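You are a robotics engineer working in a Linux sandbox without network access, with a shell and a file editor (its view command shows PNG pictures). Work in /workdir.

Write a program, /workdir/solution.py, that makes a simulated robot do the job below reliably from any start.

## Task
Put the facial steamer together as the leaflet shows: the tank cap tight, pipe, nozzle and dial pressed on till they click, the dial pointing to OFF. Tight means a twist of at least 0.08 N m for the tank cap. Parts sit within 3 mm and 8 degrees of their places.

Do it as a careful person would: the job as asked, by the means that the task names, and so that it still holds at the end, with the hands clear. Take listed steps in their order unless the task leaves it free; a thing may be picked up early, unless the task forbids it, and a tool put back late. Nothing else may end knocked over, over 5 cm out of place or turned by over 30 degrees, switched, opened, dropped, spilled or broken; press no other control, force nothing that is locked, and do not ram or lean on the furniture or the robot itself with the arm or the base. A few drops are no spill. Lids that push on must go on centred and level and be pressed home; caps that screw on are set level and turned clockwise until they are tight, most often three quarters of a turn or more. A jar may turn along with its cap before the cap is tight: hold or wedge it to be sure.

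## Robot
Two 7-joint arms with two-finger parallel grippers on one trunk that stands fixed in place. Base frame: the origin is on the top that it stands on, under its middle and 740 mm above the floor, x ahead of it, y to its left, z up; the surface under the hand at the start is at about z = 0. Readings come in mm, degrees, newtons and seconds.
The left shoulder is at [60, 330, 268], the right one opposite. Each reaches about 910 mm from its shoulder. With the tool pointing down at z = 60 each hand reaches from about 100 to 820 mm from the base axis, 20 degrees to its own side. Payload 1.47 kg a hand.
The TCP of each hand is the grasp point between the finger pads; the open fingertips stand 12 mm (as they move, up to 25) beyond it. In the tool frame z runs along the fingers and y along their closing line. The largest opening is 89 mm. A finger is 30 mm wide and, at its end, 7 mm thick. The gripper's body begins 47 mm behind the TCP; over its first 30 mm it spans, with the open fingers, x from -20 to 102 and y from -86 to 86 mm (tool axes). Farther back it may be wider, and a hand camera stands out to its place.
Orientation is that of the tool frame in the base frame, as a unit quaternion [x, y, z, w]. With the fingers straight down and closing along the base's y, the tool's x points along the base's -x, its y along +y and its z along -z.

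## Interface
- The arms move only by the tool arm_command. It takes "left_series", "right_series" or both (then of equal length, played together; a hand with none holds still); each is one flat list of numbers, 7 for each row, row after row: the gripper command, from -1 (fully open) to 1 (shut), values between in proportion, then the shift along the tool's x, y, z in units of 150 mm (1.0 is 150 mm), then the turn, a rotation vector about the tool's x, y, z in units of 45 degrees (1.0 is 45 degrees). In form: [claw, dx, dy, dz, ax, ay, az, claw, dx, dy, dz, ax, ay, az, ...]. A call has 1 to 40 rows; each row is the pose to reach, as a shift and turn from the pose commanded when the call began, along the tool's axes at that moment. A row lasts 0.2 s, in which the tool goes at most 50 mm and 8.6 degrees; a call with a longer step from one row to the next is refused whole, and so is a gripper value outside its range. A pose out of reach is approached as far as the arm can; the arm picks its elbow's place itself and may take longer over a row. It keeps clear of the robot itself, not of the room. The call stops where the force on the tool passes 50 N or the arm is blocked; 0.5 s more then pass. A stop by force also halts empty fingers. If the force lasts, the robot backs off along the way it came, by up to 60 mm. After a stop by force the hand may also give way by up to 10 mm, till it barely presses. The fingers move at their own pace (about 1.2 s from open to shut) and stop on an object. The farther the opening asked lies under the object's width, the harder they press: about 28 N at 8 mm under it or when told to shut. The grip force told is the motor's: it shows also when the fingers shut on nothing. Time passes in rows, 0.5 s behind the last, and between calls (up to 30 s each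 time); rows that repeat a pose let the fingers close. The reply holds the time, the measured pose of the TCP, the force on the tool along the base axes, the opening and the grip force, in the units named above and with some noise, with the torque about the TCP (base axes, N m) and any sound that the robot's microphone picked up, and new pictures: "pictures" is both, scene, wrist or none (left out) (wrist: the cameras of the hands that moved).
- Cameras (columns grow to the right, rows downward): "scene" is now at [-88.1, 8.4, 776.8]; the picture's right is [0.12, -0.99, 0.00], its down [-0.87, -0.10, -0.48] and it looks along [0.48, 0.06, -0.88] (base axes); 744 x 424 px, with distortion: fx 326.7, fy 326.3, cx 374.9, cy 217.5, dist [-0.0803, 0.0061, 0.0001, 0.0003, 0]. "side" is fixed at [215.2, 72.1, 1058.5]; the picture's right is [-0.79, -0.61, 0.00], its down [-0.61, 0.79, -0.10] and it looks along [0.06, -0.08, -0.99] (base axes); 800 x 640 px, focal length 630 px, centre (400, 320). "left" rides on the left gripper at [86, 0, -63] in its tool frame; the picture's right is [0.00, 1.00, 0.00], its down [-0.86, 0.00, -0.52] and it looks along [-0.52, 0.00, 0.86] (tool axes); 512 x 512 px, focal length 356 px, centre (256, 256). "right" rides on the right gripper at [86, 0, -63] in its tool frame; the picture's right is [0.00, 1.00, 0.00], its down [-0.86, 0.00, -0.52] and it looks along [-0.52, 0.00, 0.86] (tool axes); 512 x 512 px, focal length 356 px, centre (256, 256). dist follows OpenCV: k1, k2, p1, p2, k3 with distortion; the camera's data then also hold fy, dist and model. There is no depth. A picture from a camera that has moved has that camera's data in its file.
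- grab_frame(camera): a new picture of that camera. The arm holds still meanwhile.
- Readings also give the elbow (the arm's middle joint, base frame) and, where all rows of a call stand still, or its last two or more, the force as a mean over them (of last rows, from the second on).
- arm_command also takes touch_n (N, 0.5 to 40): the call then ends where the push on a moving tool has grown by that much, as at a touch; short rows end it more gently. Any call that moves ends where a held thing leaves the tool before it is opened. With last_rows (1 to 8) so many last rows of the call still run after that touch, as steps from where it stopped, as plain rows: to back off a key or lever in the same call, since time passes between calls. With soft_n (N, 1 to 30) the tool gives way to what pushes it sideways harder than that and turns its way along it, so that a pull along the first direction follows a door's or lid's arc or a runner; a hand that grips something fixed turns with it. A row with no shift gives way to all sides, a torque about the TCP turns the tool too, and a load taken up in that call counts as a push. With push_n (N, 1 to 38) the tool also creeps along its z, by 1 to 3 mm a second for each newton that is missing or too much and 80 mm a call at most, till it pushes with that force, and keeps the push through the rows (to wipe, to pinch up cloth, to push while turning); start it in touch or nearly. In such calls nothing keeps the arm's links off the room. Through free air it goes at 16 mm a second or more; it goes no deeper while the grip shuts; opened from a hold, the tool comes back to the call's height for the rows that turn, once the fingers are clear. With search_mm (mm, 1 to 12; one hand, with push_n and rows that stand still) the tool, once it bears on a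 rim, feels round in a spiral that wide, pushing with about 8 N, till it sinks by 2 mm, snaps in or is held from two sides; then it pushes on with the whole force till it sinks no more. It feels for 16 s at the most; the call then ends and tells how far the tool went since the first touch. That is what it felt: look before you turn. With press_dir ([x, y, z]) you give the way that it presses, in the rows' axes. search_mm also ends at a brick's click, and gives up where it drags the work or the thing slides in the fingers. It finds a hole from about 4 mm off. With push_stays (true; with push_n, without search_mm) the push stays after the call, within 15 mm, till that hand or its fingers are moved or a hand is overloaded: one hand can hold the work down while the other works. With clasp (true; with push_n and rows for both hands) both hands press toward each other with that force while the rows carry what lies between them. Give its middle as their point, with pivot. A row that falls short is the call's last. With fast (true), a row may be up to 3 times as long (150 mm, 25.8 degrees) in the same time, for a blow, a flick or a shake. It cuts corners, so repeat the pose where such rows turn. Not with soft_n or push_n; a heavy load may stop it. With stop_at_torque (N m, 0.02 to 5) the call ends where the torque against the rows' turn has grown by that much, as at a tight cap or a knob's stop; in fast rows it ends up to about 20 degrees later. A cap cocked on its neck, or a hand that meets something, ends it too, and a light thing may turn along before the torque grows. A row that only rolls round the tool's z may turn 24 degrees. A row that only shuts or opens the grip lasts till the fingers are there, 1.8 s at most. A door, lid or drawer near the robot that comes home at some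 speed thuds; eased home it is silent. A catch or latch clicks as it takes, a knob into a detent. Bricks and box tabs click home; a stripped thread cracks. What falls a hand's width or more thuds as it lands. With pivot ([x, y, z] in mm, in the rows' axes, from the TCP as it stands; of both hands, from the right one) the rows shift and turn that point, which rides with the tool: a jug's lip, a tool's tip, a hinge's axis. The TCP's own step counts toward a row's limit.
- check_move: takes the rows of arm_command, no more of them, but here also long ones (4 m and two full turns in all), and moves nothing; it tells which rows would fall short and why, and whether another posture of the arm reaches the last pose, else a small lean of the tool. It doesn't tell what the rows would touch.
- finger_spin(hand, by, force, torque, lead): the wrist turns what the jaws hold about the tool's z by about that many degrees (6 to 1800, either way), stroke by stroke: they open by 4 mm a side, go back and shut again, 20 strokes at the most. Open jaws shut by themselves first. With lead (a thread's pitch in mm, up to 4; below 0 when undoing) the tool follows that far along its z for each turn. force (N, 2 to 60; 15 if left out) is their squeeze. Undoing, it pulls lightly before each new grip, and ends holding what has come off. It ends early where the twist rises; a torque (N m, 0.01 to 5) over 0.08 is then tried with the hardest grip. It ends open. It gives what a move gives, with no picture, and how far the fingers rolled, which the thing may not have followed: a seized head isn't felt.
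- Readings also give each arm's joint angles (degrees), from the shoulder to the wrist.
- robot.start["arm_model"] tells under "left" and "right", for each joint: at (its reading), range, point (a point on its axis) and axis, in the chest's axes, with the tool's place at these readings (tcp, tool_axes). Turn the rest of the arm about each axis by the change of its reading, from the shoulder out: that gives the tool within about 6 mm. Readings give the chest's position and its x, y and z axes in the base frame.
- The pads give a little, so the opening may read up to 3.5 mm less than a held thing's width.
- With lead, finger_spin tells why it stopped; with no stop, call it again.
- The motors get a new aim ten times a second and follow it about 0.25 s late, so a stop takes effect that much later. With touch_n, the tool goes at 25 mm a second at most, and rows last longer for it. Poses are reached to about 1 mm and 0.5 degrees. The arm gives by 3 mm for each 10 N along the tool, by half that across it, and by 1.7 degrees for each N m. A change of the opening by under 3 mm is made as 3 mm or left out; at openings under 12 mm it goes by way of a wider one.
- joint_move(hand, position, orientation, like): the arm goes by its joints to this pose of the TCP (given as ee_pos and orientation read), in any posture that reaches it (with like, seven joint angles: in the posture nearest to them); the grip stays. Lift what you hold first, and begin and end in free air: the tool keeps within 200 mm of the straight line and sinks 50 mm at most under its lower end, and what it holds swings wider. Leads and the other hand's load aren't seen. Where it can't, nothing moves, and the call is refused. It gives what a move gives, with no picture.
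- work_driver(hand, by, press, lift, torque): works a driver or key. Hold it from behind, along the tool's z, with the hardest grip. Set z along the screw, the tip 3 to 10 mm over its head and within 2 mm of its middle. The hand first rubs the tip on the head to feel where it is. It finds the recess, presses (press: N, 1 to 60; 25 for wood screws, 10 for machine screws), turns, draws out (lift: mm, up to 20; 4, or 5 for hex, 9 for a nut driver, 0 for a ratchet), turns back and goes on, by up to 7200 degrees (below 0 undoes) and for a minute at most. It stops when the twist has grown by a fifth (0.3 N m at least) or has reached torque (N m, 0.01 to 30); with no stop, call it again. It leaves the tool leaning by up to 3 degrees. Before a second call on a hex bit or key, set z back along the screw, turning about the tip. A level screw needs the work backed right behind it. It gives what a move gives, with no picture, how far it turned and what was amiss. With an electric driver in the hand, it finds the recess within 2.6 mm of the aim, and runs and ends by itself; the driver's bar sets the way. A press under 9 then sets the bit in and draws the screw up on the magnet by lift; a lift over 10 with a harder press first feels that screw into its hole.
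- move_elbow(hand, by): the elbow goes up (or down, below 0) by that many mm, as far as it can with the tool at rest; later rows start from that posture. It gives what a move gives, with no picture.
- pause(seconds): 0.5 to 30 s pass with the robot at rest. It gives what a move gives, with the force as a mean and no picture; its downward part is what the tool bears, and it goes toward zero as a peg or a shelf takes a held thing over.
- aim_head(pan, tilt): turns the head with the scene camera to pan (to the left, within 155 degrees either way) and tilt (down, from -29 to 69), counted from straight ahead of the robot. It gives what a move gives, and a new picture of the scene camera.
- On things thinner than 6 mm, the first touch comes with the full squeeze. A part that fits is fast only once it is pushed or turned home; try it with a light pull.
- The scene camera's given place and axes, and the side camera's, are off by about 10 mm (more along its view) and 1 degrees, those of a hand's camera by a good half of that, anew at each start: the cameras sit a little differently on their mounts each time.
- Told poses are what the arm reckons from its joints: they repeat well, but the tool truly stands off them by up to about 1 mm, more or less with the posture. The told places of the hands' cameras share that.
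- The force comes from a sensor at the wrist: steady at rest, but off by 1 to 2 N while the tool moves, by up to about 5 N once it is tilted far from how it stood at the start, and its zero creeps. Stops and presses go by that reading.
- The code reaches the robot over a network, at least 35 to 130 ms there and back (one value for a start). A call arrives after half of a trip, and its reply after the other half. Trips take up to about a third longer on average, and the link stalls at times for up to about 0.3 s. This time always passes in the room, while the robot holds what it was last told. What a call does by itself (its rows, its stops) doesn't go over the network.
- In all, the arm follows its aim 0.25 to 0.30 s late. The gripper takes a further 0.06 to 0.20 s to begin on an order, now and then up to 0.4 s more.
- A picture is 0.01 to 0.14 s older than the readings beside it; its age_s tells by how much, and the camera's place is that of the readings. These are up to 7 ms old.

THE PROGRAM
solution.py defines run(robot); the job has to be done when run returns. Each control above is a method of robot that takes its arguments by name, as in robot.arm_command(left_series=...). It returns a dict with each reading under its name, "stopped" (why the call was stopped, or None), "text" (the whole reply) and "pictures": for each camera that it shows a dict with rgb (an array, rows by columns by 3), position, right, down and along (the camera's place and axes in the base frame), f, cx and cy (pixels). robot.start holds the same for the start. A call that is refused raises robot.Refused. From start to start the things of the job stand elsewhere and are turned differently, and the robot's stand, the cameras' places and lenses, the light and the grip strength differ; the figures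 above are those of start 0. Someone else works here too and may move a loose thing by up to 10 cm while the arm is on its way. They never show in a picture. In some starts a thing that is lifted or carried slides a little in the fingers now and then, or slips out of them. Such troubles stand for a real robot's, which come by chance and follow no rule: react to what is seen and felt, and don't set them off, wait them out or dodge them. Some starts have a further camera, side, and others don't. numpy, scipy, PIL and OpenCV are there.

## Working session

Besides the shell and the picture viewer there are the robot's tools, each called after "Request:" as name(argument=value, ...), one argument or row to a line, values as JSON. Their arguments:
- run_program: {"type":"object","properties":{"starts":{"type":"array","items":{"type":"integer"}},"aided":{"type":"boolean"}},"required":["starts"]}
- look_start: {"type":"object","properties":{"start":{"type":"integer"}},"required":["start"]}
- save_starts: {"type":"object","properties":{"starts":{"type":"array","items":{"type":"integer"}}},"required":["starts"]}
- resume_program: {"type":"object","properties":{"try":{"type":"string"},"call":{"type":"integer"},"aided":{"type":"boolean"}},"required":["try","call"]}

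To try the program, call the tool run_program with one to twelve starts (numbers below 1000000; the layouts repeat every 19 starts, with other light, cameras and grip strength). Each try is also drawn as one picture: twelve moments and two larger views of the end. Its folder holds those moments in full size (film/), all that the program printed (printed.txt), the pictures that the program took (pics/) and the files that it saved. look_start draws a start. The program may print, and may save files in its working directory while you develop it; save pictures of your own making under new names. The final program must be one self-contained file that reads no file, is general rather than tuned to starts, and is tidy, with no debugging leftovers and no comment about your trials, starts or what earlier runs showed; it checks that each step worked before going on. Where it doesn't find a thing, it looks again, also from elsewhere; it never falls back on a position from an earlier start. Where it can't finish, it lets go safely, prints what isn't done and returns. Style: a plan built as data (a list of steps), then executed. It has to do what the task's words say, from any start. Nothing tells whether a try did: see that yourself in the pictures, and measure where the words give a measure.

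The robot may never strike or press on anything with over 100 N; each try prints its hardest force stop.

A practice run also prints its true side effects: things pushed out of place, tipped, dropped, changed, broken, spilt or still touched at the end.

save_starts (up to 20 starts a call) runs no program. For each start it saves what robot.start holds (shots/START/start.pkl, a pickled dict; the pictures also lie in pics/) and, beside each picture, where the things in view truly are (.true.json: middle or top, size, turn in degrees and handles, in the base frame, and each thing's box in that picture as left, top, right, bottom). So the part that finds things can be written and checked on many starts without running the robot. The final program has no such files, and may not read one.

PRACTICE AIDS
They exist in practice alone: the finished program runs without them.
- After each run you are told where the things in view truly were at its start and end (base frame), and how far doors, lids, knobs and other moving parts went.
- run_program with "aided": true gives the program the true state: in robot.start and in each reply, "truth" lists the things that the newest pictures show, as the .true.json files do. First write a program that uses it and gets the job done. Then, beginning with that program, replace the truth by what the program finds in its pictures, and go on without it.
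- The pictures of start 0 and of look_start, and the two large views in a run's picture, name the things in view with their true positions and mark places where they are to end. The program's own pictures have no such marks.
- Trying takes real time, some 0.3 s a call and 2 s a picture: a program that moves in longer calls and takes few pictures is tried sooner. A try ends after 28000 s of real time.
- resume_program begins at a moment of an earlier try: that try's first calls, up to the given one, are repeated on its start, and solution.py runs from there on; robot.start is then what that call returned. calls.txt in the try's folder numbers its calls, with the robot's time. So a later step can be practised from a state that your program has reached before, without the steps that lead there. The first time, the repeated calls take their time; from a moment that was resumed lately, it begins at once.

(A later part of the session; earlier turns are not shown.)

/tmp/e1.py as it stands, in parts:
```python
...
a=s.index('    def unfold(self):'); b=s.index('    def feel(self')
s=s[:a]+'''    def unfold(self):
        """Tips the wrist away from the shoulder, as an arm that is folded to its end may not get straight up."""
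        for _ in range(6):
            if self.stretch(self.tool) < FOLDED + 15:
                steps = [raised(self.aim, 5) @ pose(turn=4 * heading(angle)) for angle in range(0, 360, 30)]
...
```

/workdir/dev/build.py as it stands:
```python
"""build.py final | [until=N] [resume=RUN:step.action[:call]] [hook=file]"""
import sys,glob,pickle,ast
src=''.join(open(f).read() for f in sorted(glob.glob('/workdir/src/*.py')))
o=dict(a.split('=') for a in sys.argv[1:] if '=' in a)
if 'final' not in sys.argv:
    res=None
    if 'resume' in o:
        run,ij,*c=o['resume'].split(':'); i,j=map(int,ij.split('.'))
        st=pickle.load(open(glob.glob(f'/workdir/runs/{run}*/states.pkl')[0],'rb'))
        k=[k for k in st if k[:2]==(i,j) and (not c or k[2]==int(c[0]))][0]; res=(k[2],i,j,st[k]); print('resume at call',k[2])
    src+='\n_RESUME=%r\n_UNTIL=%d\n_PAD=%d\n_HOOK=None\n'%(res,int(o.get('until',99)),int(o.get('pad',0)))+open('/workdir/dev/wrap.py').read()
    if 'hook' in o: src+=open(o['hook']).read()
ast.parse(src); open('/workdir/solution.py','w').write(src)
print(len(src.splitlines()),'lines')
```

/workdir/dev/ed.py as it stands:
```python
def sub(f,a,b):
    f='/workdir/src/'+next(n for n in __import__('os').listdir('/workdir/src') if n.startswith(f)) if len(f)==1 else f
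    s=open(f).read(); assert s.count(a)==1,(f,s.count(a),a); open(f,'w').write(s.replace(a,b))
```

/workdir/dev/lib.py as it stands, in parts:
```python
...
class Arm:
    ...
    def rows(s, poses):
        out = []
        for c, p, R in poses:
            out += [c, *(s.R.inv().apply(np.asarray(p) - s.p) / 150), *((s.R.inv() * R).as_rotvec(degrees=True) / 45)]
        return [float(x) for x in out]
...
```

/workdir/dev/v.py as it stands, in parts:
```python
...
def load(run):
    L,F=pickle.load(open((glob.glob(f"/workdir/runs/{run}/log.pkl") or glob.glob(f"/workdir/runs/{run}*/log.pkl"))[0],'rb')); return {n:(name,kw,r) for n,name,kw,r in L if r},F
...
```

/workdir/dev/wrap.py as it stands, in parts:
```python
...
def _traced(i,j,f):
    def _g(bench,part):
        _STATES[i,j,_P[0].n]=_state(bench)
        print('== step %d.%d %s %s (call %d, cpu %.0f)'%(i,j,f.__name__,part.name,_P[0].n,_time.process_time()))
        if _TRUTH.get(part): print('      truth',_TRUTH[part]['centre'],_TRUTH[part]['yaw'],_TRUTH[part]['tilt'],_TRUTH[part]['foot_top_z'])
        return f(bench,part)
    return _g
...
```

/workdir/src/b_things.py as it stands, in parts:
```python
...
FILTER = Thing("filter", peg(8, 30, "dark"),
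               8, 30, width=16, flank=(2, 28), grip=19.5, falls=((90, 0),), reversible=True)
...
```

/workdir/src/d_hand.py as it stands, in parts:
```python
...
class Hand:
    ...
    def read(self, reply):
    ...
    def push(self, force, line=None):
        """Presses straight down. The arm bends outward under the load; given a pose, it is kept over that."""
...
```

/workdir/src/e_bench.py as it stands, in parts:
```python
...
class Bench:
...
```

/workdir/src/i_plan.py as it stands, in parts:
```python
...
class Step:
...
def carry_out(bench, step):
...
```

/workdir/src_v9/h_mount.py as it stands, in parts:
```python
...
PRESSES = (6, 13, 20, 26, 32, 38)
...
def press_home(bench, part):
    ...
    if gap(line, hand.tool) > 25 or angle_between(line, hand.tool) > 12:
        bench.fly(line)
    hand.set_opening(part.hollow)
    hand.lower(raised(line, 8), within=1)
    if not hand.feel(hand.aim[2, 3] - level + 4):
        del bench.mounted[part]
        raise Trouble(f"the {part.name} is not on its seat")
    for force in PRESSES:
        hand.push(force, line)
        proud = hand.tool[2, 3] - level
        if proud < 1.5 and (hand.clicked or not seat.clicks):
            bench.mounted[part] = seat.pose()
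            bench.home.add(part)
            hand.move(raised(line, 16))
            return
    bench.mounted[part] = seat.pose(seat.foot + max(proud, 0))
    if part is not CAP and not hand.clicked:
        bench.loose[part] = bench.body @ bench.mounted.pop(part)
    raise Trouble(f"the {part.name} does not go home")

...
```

```bash
cd /workdir && python dev/build.py pad=1 resume=060_start237:3.0:128 until=5
```

```text
resume at call 128
2343 lines
```

Request:
resume_program(
  try="060_start237",
  call=128,
  aided=true,
)

```text
start 237: the program ran to its end; ended at 944 s after 435 calls; force stops 0; side effects: none; picture: runs/065_start237/film.png
truly, at the start (base frame, mm): steamer body middle [207.0, -193.0, 32.0], turned -73.0 degrees; charcoal filter middle [245.0, 57.0, 19.0], turned -90.0 degrees; water tank middle [235.0, 122.0, 53.0], turned -90.0 degrees; aroma basket middle [178.0, -437.0, 18.0], turned -93.0 degrees; aroma wick middle [248.0, -446.0, 23.0], turned -93.0 degrees; tank cap middle [175.0, -8.0, 13.0], turned -90.0 degrees; steam pipe middle [235.0, -600.0, 54.0], turned -93.0 degrees; swivel nozzle middle [231.0, -518.0, 41.0], turned -73.0 degrees; dial knob middle [245.0, -3.0, 13.0], turned -150.0 degrees; right steamer tray middle [204.0, -524.0, 7.0], turned -93.0 degrees; steamer leaflet middle [481.0, -267.0, 133.0], turned -100.0 degrees; left steamer tray middle [205.0, 77.0, 7.0], turned -90.0 degrees
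truly, at the end (base frame, mm): steamer body middle [208.0, -194.0, 32.0], turned -95.0 degrees; charcoal filter middle [234.0, -154.0, 62.0], turned 65.0 degrees; water tank middle [234.0, -154.0, 94.0], turned -51.0 degrees; aroma basket middle [178.0, -437.0, 18.0], turned -93.0 degrees; aroma wick middle [248.0, -446.0, 23.0], turned -93.0 degrees; tank cap middle [234.0, -154.0, 139.0], turned 44.0 degrees; steam pipe middle [235.0, -600.0, 54.0], turned -93.0 degrees; swivel nozzle middle [231.0, -518.0, 41.0], turned -73.0 degrees; dial knob middle [244.0, -1.0, 13.0], turned -149.0 degrees; steamer leaflet middle [481.0, -267.0, 133.0], turned -100.0 degrees; left steamer tray middle [203.0, 79.0, 7.0], turned -90.0 degrees; aloe stock carton middle [590.0, 415.0, 55.0], turned -88.0 degrees; honey stock carton middle [590.0, 175.0, 55.0], turned -91.0 degrees; right steamer tray middle [204.0, -524.0, 7.0], turned -93.0 degrees
                                                                                                                                                                                                                                                                                                                                                                                                                                                                                                                                                                                                                                                                                                                                                                                                                                                                                                                                                                                                                                                                                                                                                                                                                                                                                                                                                                                                                                                                                                     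                                                                                                                                                                                                                                                                                                                                                                                                                                                                                                                                                                                                                                                                                                                                                                                                                                                                                                                                                                                                                                                 
TROUBLES
 (343, 'the tank left the fingers')
```

```bash
cd /workdir && python - <<'EOF'
import pickle
L,F=pickle.load(open('/workdir/runs/065_start237/log.pkl','rb'))
last=None
for n,name,kw,r in L:
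    for t in (r or {}).get('truth') or []:
        if 'filter' in t['name']:
            k=(t['centre'],t['tilt'],t['foot_top_z'])
            if k!=last: print(n,k); last=k
EOF
grep -n "== step\|PICK\|TROUBLE" runs/065_start237/printed.txt | cut -c1-150; awk '/== step 3.1/{p=1} /== step 4.0/{p=0} p' runs/065_start237/printed.txt | cut -c1-170
```

```text
128 ([171.0, -23.0, 12.0], 90, [2.0, 23.0])
172 ([171.0, -25.0, 12.0], 90, [1.0, 23.0])
173 ([172.0, -25.0, 12.0], 90, [1.0, 23.0])
174 ([172.0, -25.0, 27.0], 90, [16.0, 38.0])
175 ([172.0, -25.0, 27.0], 90, [15.0, 38.0])
176 ([172.0, -25.0, 26.0], 90, [15.0, 38.0])
179 ([171.0, -25.0, 137.0], 90, [126.0, 148.0])
181 ([155.0, -555.0, 138.0], 90, [127.0, 149.0])
182 ([156.0, -554.0, 138.0], 90, [127.0, 149.0])
183 ([158.0, -554.0, 138.0], 90, [127.0, 149.0])
184 ([159.0, -555.0, 52.0], 90, [41.0, 63.0])
185 ([159.0, -555.0, 12.0], 90, [1.0, 23.0])
220 ([158.0, -556.0, 12.0], 90, [1.0, 23.0])
221 ([158.0, -556.0, 26.0], 90, [15.0, 38.0])
225 ([158.0, -556.0, 138.0], 90, [127.0, 149.0])
227 ([159.0, -555.0, 138.0], 91, [127.0, 150.0])
228 ([159.0, -554.0, 138.0], 91, [126.0, 149.0])
230 ([159.0, -554.0, 52.0], 91, [41.0, 64.0])
231 ([159.0, -555.0, 12.0], 91, [1.0, 24.0])
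232 ([159.0, -555.0, 12.0], 90, [1.0, 23.0])
263 ([158.0, -555.0, 27.0], 90, [16.0, 38.0])
269 ([159.0, -554.0, 142.0], 90, [131.0, 154.0])
270 ([383.0, -363.0, 138.0], 130, [120.0, 156.0])
271 ([266.0, 26.0, 148.0], 170, [132.0, 165.0])
272 ([158.0, 86.0, 153.0], 180, [138.0, 168.0])
273 ([158.0, 86.0, 59.0], 180, [44.0, 74.0])
274 ([158.0, 86.0, 19.0], 180, [4.0, 34.0])
307 ([159.0, 86.0, 19.0], 180, [4.0, 34.0])
308 ([158.0, 86.0, 34.0], 180, [19.0, 49.0])
310 ([158.0, 86.0, 140.0], 180, [125.0, 155.0])
311 ([234.0, -154.0, 140.0], 180, [125.0, 156.0])
312 ([234.0, -154.0, 140.0], 180, [125.0, 155.0])
313 ([234.0, -154.0, 141.0], 180, [126.0, 156.0])
315 ([235.0, -154.0, 83.0], 180, [68.0, 98.0])
317 ([235.0, -154.0, 78.0], 180, [63.0, 93.0])
318 ([235.0, -154.0, 66.0], 180, [51.0, 81.0])
321 ([234.0, -154.0, 65.0], 180, [50.0, 80.0])
327 ([235.0, -154.0, 64.0], 179, [48.0, 79.0])
328 ([234.0, -153.0, 62.0], 179, [46.0, 77.0])
329 ([234.0, -154.0, 62.0], 179, [47.0, 77.0])
521 ([234.0, -153.0, 62.0], 179, [47.0, 77.0])
550 ([234.0, -154.0, 62.0], 179, [47.0, 77.0])
1:== step 3.0 set_on filter (call 128, cpu 1)
84:   PICK filter right polar [ 69.7 317.7  34.4  12.7   0.   40.    0. ] stretch 136 leeway 28 tilt 91->91 purchase 3 room 4.0 cpu 19
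141:   PICK filter right polar [-67.1 242.4  33.8  36.4  -0.   15.    0. ] stretch 120 leeway 68 tilt 91->90 purchase 25 room 13.0 cpu 23
192:   PICK filter right polar [-69.3 247.4  35.2 -80.2   0.  -30.    0. ] stretch 222 leeway 127 tilt 89->0 purchase 10 room 13.0 cpu 26
244:   PICK filter right polar [ 76.7 427.   48.7 -15.6  -0.   -0.    0. ] stretch 352 leeway 41 tilt 0->0 purchase 8 room 13.0 cpu 29
283:== step 3.1 press_home filter (call 322, cpu 30)
292:== step 4.0 set_on tank (call 329, cpu 31)
294:   PICK tank right polar [ 68.8 483.7  76.7   6.2   0.    0.   -0. ] stretch 411 leeway 90 tilt 0->0 purchase 22 room 13.0 cpu 32
314:!! TROUBLE the tank left the fingers
317:== step 4.0 set_on tank (call 344, cpu 32)
350:   PICK tank right polar [ 72.8 407.8  44.1 -70.6   0.    0.   -0. ] stretch 333 leeway 45 tilt 89->90 purchase 30 room 13.0 cpu 42
371:   PICK tank right polar [ 72.8 407.8  44.1 -70.6   0.    0.   -0. ] stretch 333 leeway 45 tilt 89->90 purchase 30 room 13.0 cpu 46
459:   PICK tank right polar [  69.9  434.8   42.1 -100.3   -0.   -30.     0. ] stretch 354 leeway 89 tilt 89->0 purchase 32 room 13.0 cpu 61
497:   PICK tank right polar [ 69.8 434.   76.9   1.7  -0.    0.   -0. ] stretch 362 leeway 80 tilt 0->0 purchase 22 room 13.0 cpu 65
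539:== step 4.1 press_home tank (call 463, cpu 70)
549:== step 5.0 set_on cap (call 471, cpu 71)
551:   PICK cap right polar [ 70.8 332.6  34.1  19.2   0.    0.    0. ] stretch 257 leeway 8 tilt 0->0 purchase 10 room 13.0 cpu 71
589:== step 5.1 screw_down cap (call 499, cpu 72)
623:== step 5.2 tighten cap (call 534, cpu 73)
646:== step 5.3 press_home cap (call 555, cpu 73)
659:TROUBLES
== step 3.1 press_home filter (call 322, cpu 30)
      truth [234.0, -154.0, 65.0] 65.0 180 [50.0, 80.0]
323 LOOK r press_home>look [ 233.6 -154.6  123. ]
      fit body press_home>see_body 0.86/0.84 e217 at[ 208.1 -194.4   -0.1] moved[ 0.   0.  -0.1] err[ 0.1 -0.4 -0.1] -0.3
325 t528 r press_home>set_opening [ 233.6 -154.6  122.9] yaw-140 j7 3 F[ 0.2 -0.  -0.1] T[0.02, 0.03, 0.0] w0.0  
326 t530 r press_home>lower>feel [ 233.5 -154.9  114.5] yaw-140 j7 3 F[ 0.3 -0.1  0. ] T[0.02, 0.05, 0.0] w0.0  
327 t532 r press_home>feel [ 233.9 -154.6  103.1] yaw-140 j7 3 F[ 0.4 -0.2  0.1] T[0.05, 0.07, 0.0] w0.0  ["stopped in row 11 (right hand): the force on the tool changed 
328 t534 r press_home>push [ 233.4 -154.   100.6] yaw-140 j7 3 F[-0.2 -1.1  4.6] T[-0.03, 0.07, -0.01] w0.0 {'push_n': 6} 
329 t535 r press_home>move [ 233.5 -155.1  122.6] yaw-141 j7 3 F[ 0.3 -0.2 -0.1] T[0.03, 0.05, 0.01] w0.0  
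```

```bash
cd /workdir && cat > /tmp/t55.py <<'EOF'
import glob,re,pickle,collections,numpy as np
N={'filter':('charcoal filter',45),'tank':('water tank',45),'cap':('tank cap',130),'basket':('aroma basket',127),'wick':('aroma wick',130),'pipe':('steam pipe',45),'nozzle':('swivel nozzle',131),'dial':('dial knob',45)}
out=collections.defaultdict(list)
for d in sorted(glob.glob('runs/0[456]*_start*')):
    try: L,F=pickle.load(open(d+'/log.pkl','rb'))
    except Exception: continue
    R={n:r for n,name,kw,r in L if r}
    txt=open(d+'/printed.txt').read()
    for m in re.finditer(r'== step \d+\.\d press_home (\w+) .*?(?=== step|END)',txt,re.S):
        part=m.group(1); rows=re.findall(r'^(\d+) t\d+ \w press_home>(feel|push) \[ *([-\d.]+) +([-\d.]+) +([-\d.]+)\]',m.group(0),re.M)
        if len(rows)<2: continue
        z=[float(r[4]) for r in rows]; n=int(rows[-1][0])
        t=[t for t in (R.get(n+1,{}).get('truth') or []) if t['name']==N[part][0]]
        out[part].append((len(rows)-1,z[-2]-z[-1],t[0]['foot_top_z'][0]-N[part][1] if t else np.nan))
for p,v in out.items():
    v=np.array(v); print(p,len(v),'presses',collections.Counter(v[:,0].astype(int).tolist()),'last sank pct',np.percentile(v[:,1],[0,25,50,75,90,100]).round(1),'true proud',collections.Counter(v[~np.isnan(v[:,2]),2].tolist()))
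EOF
python /tmp/t55.py
```

```text
filter 50 presses Counter({1: 50}) last sank pct [-0.1  0.   0.1  0.1  0.1  2.5] true proud Counter({0.0: 49, 2.0: 1})
dial 59 presses Counter({3: 24, 2: 19, 4: 9, 1: 5, 6: 1, 5: 1}) last sank pct [-0.4  0.9  1.1  1.2  1.3  1.7] true proud Counter({0.0: 57, 1.0: 2})
pipe 56 presses Counter({4: 20, 3: 20, 5: 15, 2: 1}) last sank pct [0.  0.9 0.9 1.  1.2 1.4] true proud Counter({0.0: 56})
tank 50 presses Counter({1: 50}) last sank pct [-0.3  0.   0.   0.1  0.1  0.2] true proud Counter({0.0: 50})
cap 49 presses Counter({1: 49}) last sank pct [-0.1  0.1  0.1  0.2  0.2  0.3] true proud Counter({0.0: 49})
basket 48 presses Counter({1: 48}) last sank pct [0.  0.  0.1 0.1 0.1 0.3] true proud Counter({0.0: 48})
wick 46 presses Counter({1: 46}) last sank pct [-0.1  0.   0.   0.1  0.1  0.3] true proud Counter({0.0: 46})
nozzle 55 presses Counter({3: 23, 4: 20, 5: 8, 2: 4}) last sank pct [1.  3.9 4.1 4.3 4.6 5.3] true proud Counter({0.0: 54, -1.0: 1})
```

```bash
cd /workdir && python - <<'EOF'
exec(open('dev/ed.py').read())
sub('h','''        hand.push(force, line)
        proud = hand.tool[2, 3] - level
        if proud < 1.5 and (hand.clicked or not seat.clicks):
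''','''        before = hand.tool[2, 3]
        hand.push(force, line)
        proud, sank = hand.tool[2, 3] - level, before - hand.tool[2, 3]
        if proud < 1.5 and (hand.clicked if seat.clicks else sank < 0.6 or force == PRESSES[-1]):
''')
EOF
python dev/build.py pad=1 resume=065_start237:3.1:322 until=3; grep -n "^32[1-3] " runs/065_start237/calls.txt; head -2 runs/065_start237/calls.txt; grep "^32[12] " runs/065_start237/printed.txt | cut -c1-100
```

```text
resume at call 322
2344 lines
321:321 524.3 s arm_command
322:322 525.3 s arm_command
323:323 526.1 s arm_command
1 1.6 s aim_head
2 9.4 s arm_command
321 t524 r set_on>leave>let_go>set_opening [ 233.9 -154.4   94.4] yaw-140 j7 3 F[-0.  -0.3 -0.1] T[0
322 t525 r set_on>leave>move [ 233.6 -154.6  123. ] yaw-140 j7 3 F[ 0.2  0.  -0.1] T[0.02, 0.04, 0.0
```

Request:
resume_program(
  try="065_start237",
  call=322,
  aided=true,
)

```text
start 237: the program ran to its end; ended at 540 s after 9 calls; force stops 0; side effects: none; picture: runs/066_start237/film.png
truly, at the start (base frame, mm): steamer body middle [207.0, -193.0, 32.0], turned -73.0 degrees; charcoal filter middle [245.0, 57.0, 19.0], turned -90.0 degrees; water tank middle [235.0, 122.0, 53.0], turned -90.0 degrees; aroma basket middle [178.0, -437.0, 18.0], turned -93.0 degrees; aroma wick middle [248.0, -446.0, 23.0], turned -93.0 degrees; tank cap middle [175.0, -8.0, 13.0], turned -90.0 degrees; steam pipe middle [235.0, -600.0, 54.0], turned -93.0 degrees; swivel nozzle middle [231.0, -518.0, 41.0], turned -73.0 degrees; dial knob middle [245.0, -3.0, 13.0], turned -150.0 degrees; right steamer tray middle [204.0, -524.0, 7.0], turned -93.0 degrees; steamer leaflet middle [481.0, -267.0, 133.0], turned -100.0 degrees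; left steamer tray middle [205.0, 77.0, 7.0], turned -90.0 degrees
truly, at the end (base frame, mm): steamer body middle [208.0, -194.0, 32.0], turned -95.0 degrees; charcoal filter middle [230.0, -159.0, 60.0], turned 77.0 degrees; water tank middle [235.0, 122.0, 53.0], turned -90.0 degrees; aroma basket middle [178.0, -437.0, 18.0], turned -93.0 degrees; aroma wick middle [248.0, -446.0, 23.0], turned -93.0 degrees; tank cap middle [170.0, 9.0, 13.0], turned -106.0 degrees; steam pipe middle [235.0, -600.0, 54.0], turned -93.0 degrees; swivel nozzle middle [231.0, -518.0, 41.0], turned -73.0 degrees; dial knob middle [245.0, -3.0, 13.0], turned -150.0 degrees; steamer leaflet middle [481.0, -267.0, 133.0], turned -100.0 degrees; left steamer tray middle [205.0, 77.0, 7.0], turned -90.0 degrees; aloe stock carton middle [590.0, 415.0, 55.0], turned -88.0 degrees; honey stock carton middle [590.0, 175.0, 55.0], turned -91.0 degrees; right steamer tray middle [204.0, -524.0, 7.0], turned -93.0 degrees
                                                                                                                                                                                                                                                                                                                                                                                                                                                                                                                                                                                                                                                                                                                                                                                                                                                                                                                                                                                                                                                                                                                                                                                                                                                                                                                                                                                                                                    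                                                                                                                                                                                                                                                                                                                                                                                                                                                                                                                                                                                                                                                                                                                                                                                                                                                                                                                                                                                                                                                                                                              
TROUBLES
 (328, 'the filter is not on its seat')
```

```bash
cd /workdir && cut -c1-190 runs/066_start237/printed.txt | grep -v "^ *$" | head -30; python - <<'EOF'
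import pickle
L,F=pickle.load(open('/workdir/runs/066_start237/log.pkl','rb'))
last=None
for n,name,kw,r in L:
    for t in (r or {}).get('truth') or []:
        if 'filter' in t['name']:
            k=(t['centre'],t['tilt'],t['foot_top_z'])
            if k!=last: print(n,k); last=k
EOF
```

```text
== step 3.1 press_home filter (call 322, cpu 1)
      truth [230.0, -159.0, 60.0] 77.0 107 [47.0, 73.0]
323 LOOK r press_home>look [ 233.7 -154.5  124.6]
      fit body press_home>see_body 0.79/0.85 e189 at[ 208.2 -194.4   -0.1] moved[ 0.1  0.  -0.1] err[ 0.2 -0.4 -0.1] -0.3
   check ok text: every row is in reach
325 t529 r press_home>set_opening [ 233.7 -154.5  124.6] yaw-140 j7 3 F[ 0.3  0.1 -0.1] T[-0.01, 0.04, 0.01] w0.0  
326 t530 r press_home>lower>move [ 233.4 -154.6  124.9] yaw-141 j7 4 F[ 0.4 -0.1 -0.3] T[0.03, 0.08, 0.0] w0.0  
327 t531 r press_home>lower>feel [ 233.5 -154.8  114.2] yaw-141 j7 4 F[ 0.2  0.1 -0.2] T[0.0, 0.05, 0.0] w0.0  
328 t534 r press_home>feel [ 233.7 -154.3   95.9] yaw-141 j7 4 F[ 0.3 -0.1 -0.1] T[0.02, 0.05, 0.01] w0.0  
!! TROUBLE the filter is not on its seat
Trying to put the filter in its seat: the filter is not on its seat.
329 t535 r back_off>lift>rise>move [ 233.4 -154.9  159.3] yaw-141 j7 3 F[ 0.3 -0.2 -0.4] T[0.04, 0.04, 0.0] w0.0  
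330 pause {'seconds': 3}
== step 3.1 press_home filter (call 330, cpu 1)
      truth [230.0, -159.0, 60.0] 77.0 107 [47.0, 73.0]
331 LOOK r press_home>look [ 233.4 -154.8  159.2]
      fit body press_home>see_body 0.82/0.94 e217 at[ 208.2 -194.3   -0.1] moved[-0.   0.1 -0.1] err[ 0.2 -0.3 -0.1] -0.2
Traceback (most recent call last):
  File "solution.py", line 2334, in run
    else: _run(p)
          ~~~~^^^
  File "solution.py", line 2210, in run
    if not carry_out(bench, step):
           ~~~~~~~~~^^^^^^^^^^^^^
  File "solution.py", line 2200, in carry_out
    if attempt(bench, step):
       ~~~~~~~^^^^^^^^^^^^^
  File "solution.py", line 2187, in attempt
    action(bench, step.part)
    ~~~~~~^^^^^^^^^^^^^^^^^^
322 ([230.0, -159.0, 60.0], 107, [47.0, 73.0])
```

```bash
cd /workdir && cat > dev/h_full.py <<'EOF'

def _HOOK(p):
    b=Bench(p); b.hand.read(p.start); b.hand.aim=b.hand.tool
    print(carry_out(b,Step("put the filter in its seat",FILTER,(_traced(3,0,set_on),_traced(3,1,press_home)))))
EOF
python dev/build.py pad=1 resume=065_start237:3.1:322 until=3 hook=dev/h_full.py
```

```text
resume at call 322
2348 lines
```

Request:
resume_program(
  try="065_start237",
  call=322,
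  aided=true,
)

```text
start 237: the program ran to its end; ended at 767 s after 143 calls; force stops 0; side effects: none; picture: runs/067_start237/film.png
truly, at the start (base frame, mm): steamer body middle [207.0, -193.0, 32.0], turned -73.0 degrees; charcoal filter middle [245.0, 57.0, 19.0], turned -90.0 degrees; water tank middle [235.0, 122.0, 53.0], turned -90.0 degrees; aroma basket middle [178.0, -437.0, 18.0], turned -93.0 degrees; aroma wick middle [248.0, -446.0, 23.0], turned -93.0 degrees; tank cap middle [175.0, -8.0, 13.0], turned -90.0 degrees; steam pipe middle [235.0, -600.0, 54.0], turned -93.0 degrees; swivel nozzle middle [231.0, -518.0, 41.0], turned -73.0 degrees; dial knob middle [245.0, -3.0, 13.0], turned -150.0 degrees; right steamer tray middle [204.0, -524.0, 7.0], turned -93.0 degrees; steamer leaflet middle [481.0, -267.0, 133.0], turned -100.0 degrees; left steamer tray middle [205.0, 77.0, 7.0], turned -90.0 degrees
truly, at the end (base frame, mm): steamer body middle [208.0, -194.0, 32.0], turned -95.0 degrees; charcoal filter middle [234.0, -154.0, 60.0], turned -105.0 degrees; water tank middle [235.0, 122.0, 53.0], turned -90.0 degrees; aroma basket middle [178.0, -437.0, 18.0], turned -93.0 degrees; aroma wick middle [248.0, -446.0, 23.0], turned -93.0 degrees; tank cap middle [170.0, 9.0, 13.0], turned -106.0 degrees; steam pipe middle [235.0, -600.0, 54.0], turned -93.0 degrees; swivel nozzle middle [231.0, -518.0, 41.0], turned -73.0 degrees; dial knob middle [245.0, -3.0, 13.0], turned -150.0 degrees; left steamer tray middle [205.0, 77.0, 7.0], turned -90.0 degrees; steamer leaflet middle [481.0, -267.0, 133.0], turned -100.0 degrees; aloe stock carton middle [590.0, 415.0, 55.0], turned -88.0 degrees; honey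 stock carton middle [590.0, 175.0, 55.0], turned -91.0 degrees; right steamer tray middle [204.0, -524.0, 7.0], turned -93.0 degrees
                                                                                                                                                                                                                                                                                                                                                                                                                                                                                                                                                                                                                                                                                                                                                                                                                                                                                                                                                                                                                                                                                                                                                                                                                                                                                                                                                                                                                                                                                                                                                                                                                                                                                                                                                                                                                                                                                                                                                                                                                                                                                                                                                                                                                                                                                                                                                          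                                                                                                                                                                                        
TROUBLES
 (328, 'the filter is not on its seat')
```

```bash
cd /workdir && rm -rf src_v10 && cp -r src src_v10 && python dev/build.py final && awk 'length>120' solution.py; python -m pyflakes solution.py 2>&1 | head; python - <<'EOF'
import ast,re,collections
s=open('/workdir/solution.py').read(); t=ast.parse(s)
names=collections.Counter(re.findall(r'[A-Za-z_]\w*',s))
defs=[n.name for n in ast.walk(t) if isinstance(n,(ast.FunctionDef,ast.ClassDef))]
defs+=[x.id for n in t.body if isinstance(n,ast.Assign) for tt in n.targets for x in ast.walk(tt) if isinstance(x,ast.Name)]
defs+=[a.asname or a.name for n in t.body if isinstance(n,(ast.Import,ast.ImportFrom)) for a in n.names]
print('unused:',[d for d in defs if names[d]<2])
EOF
grep -n "open(\|pickle\|truth" solution.py; md5sum solution.py
```

```text
2214 lines
python3.13: No module named pyflakes
unused: ['run']
1d4d94249c3d42b26dcf56f284070a03  solution.py
```

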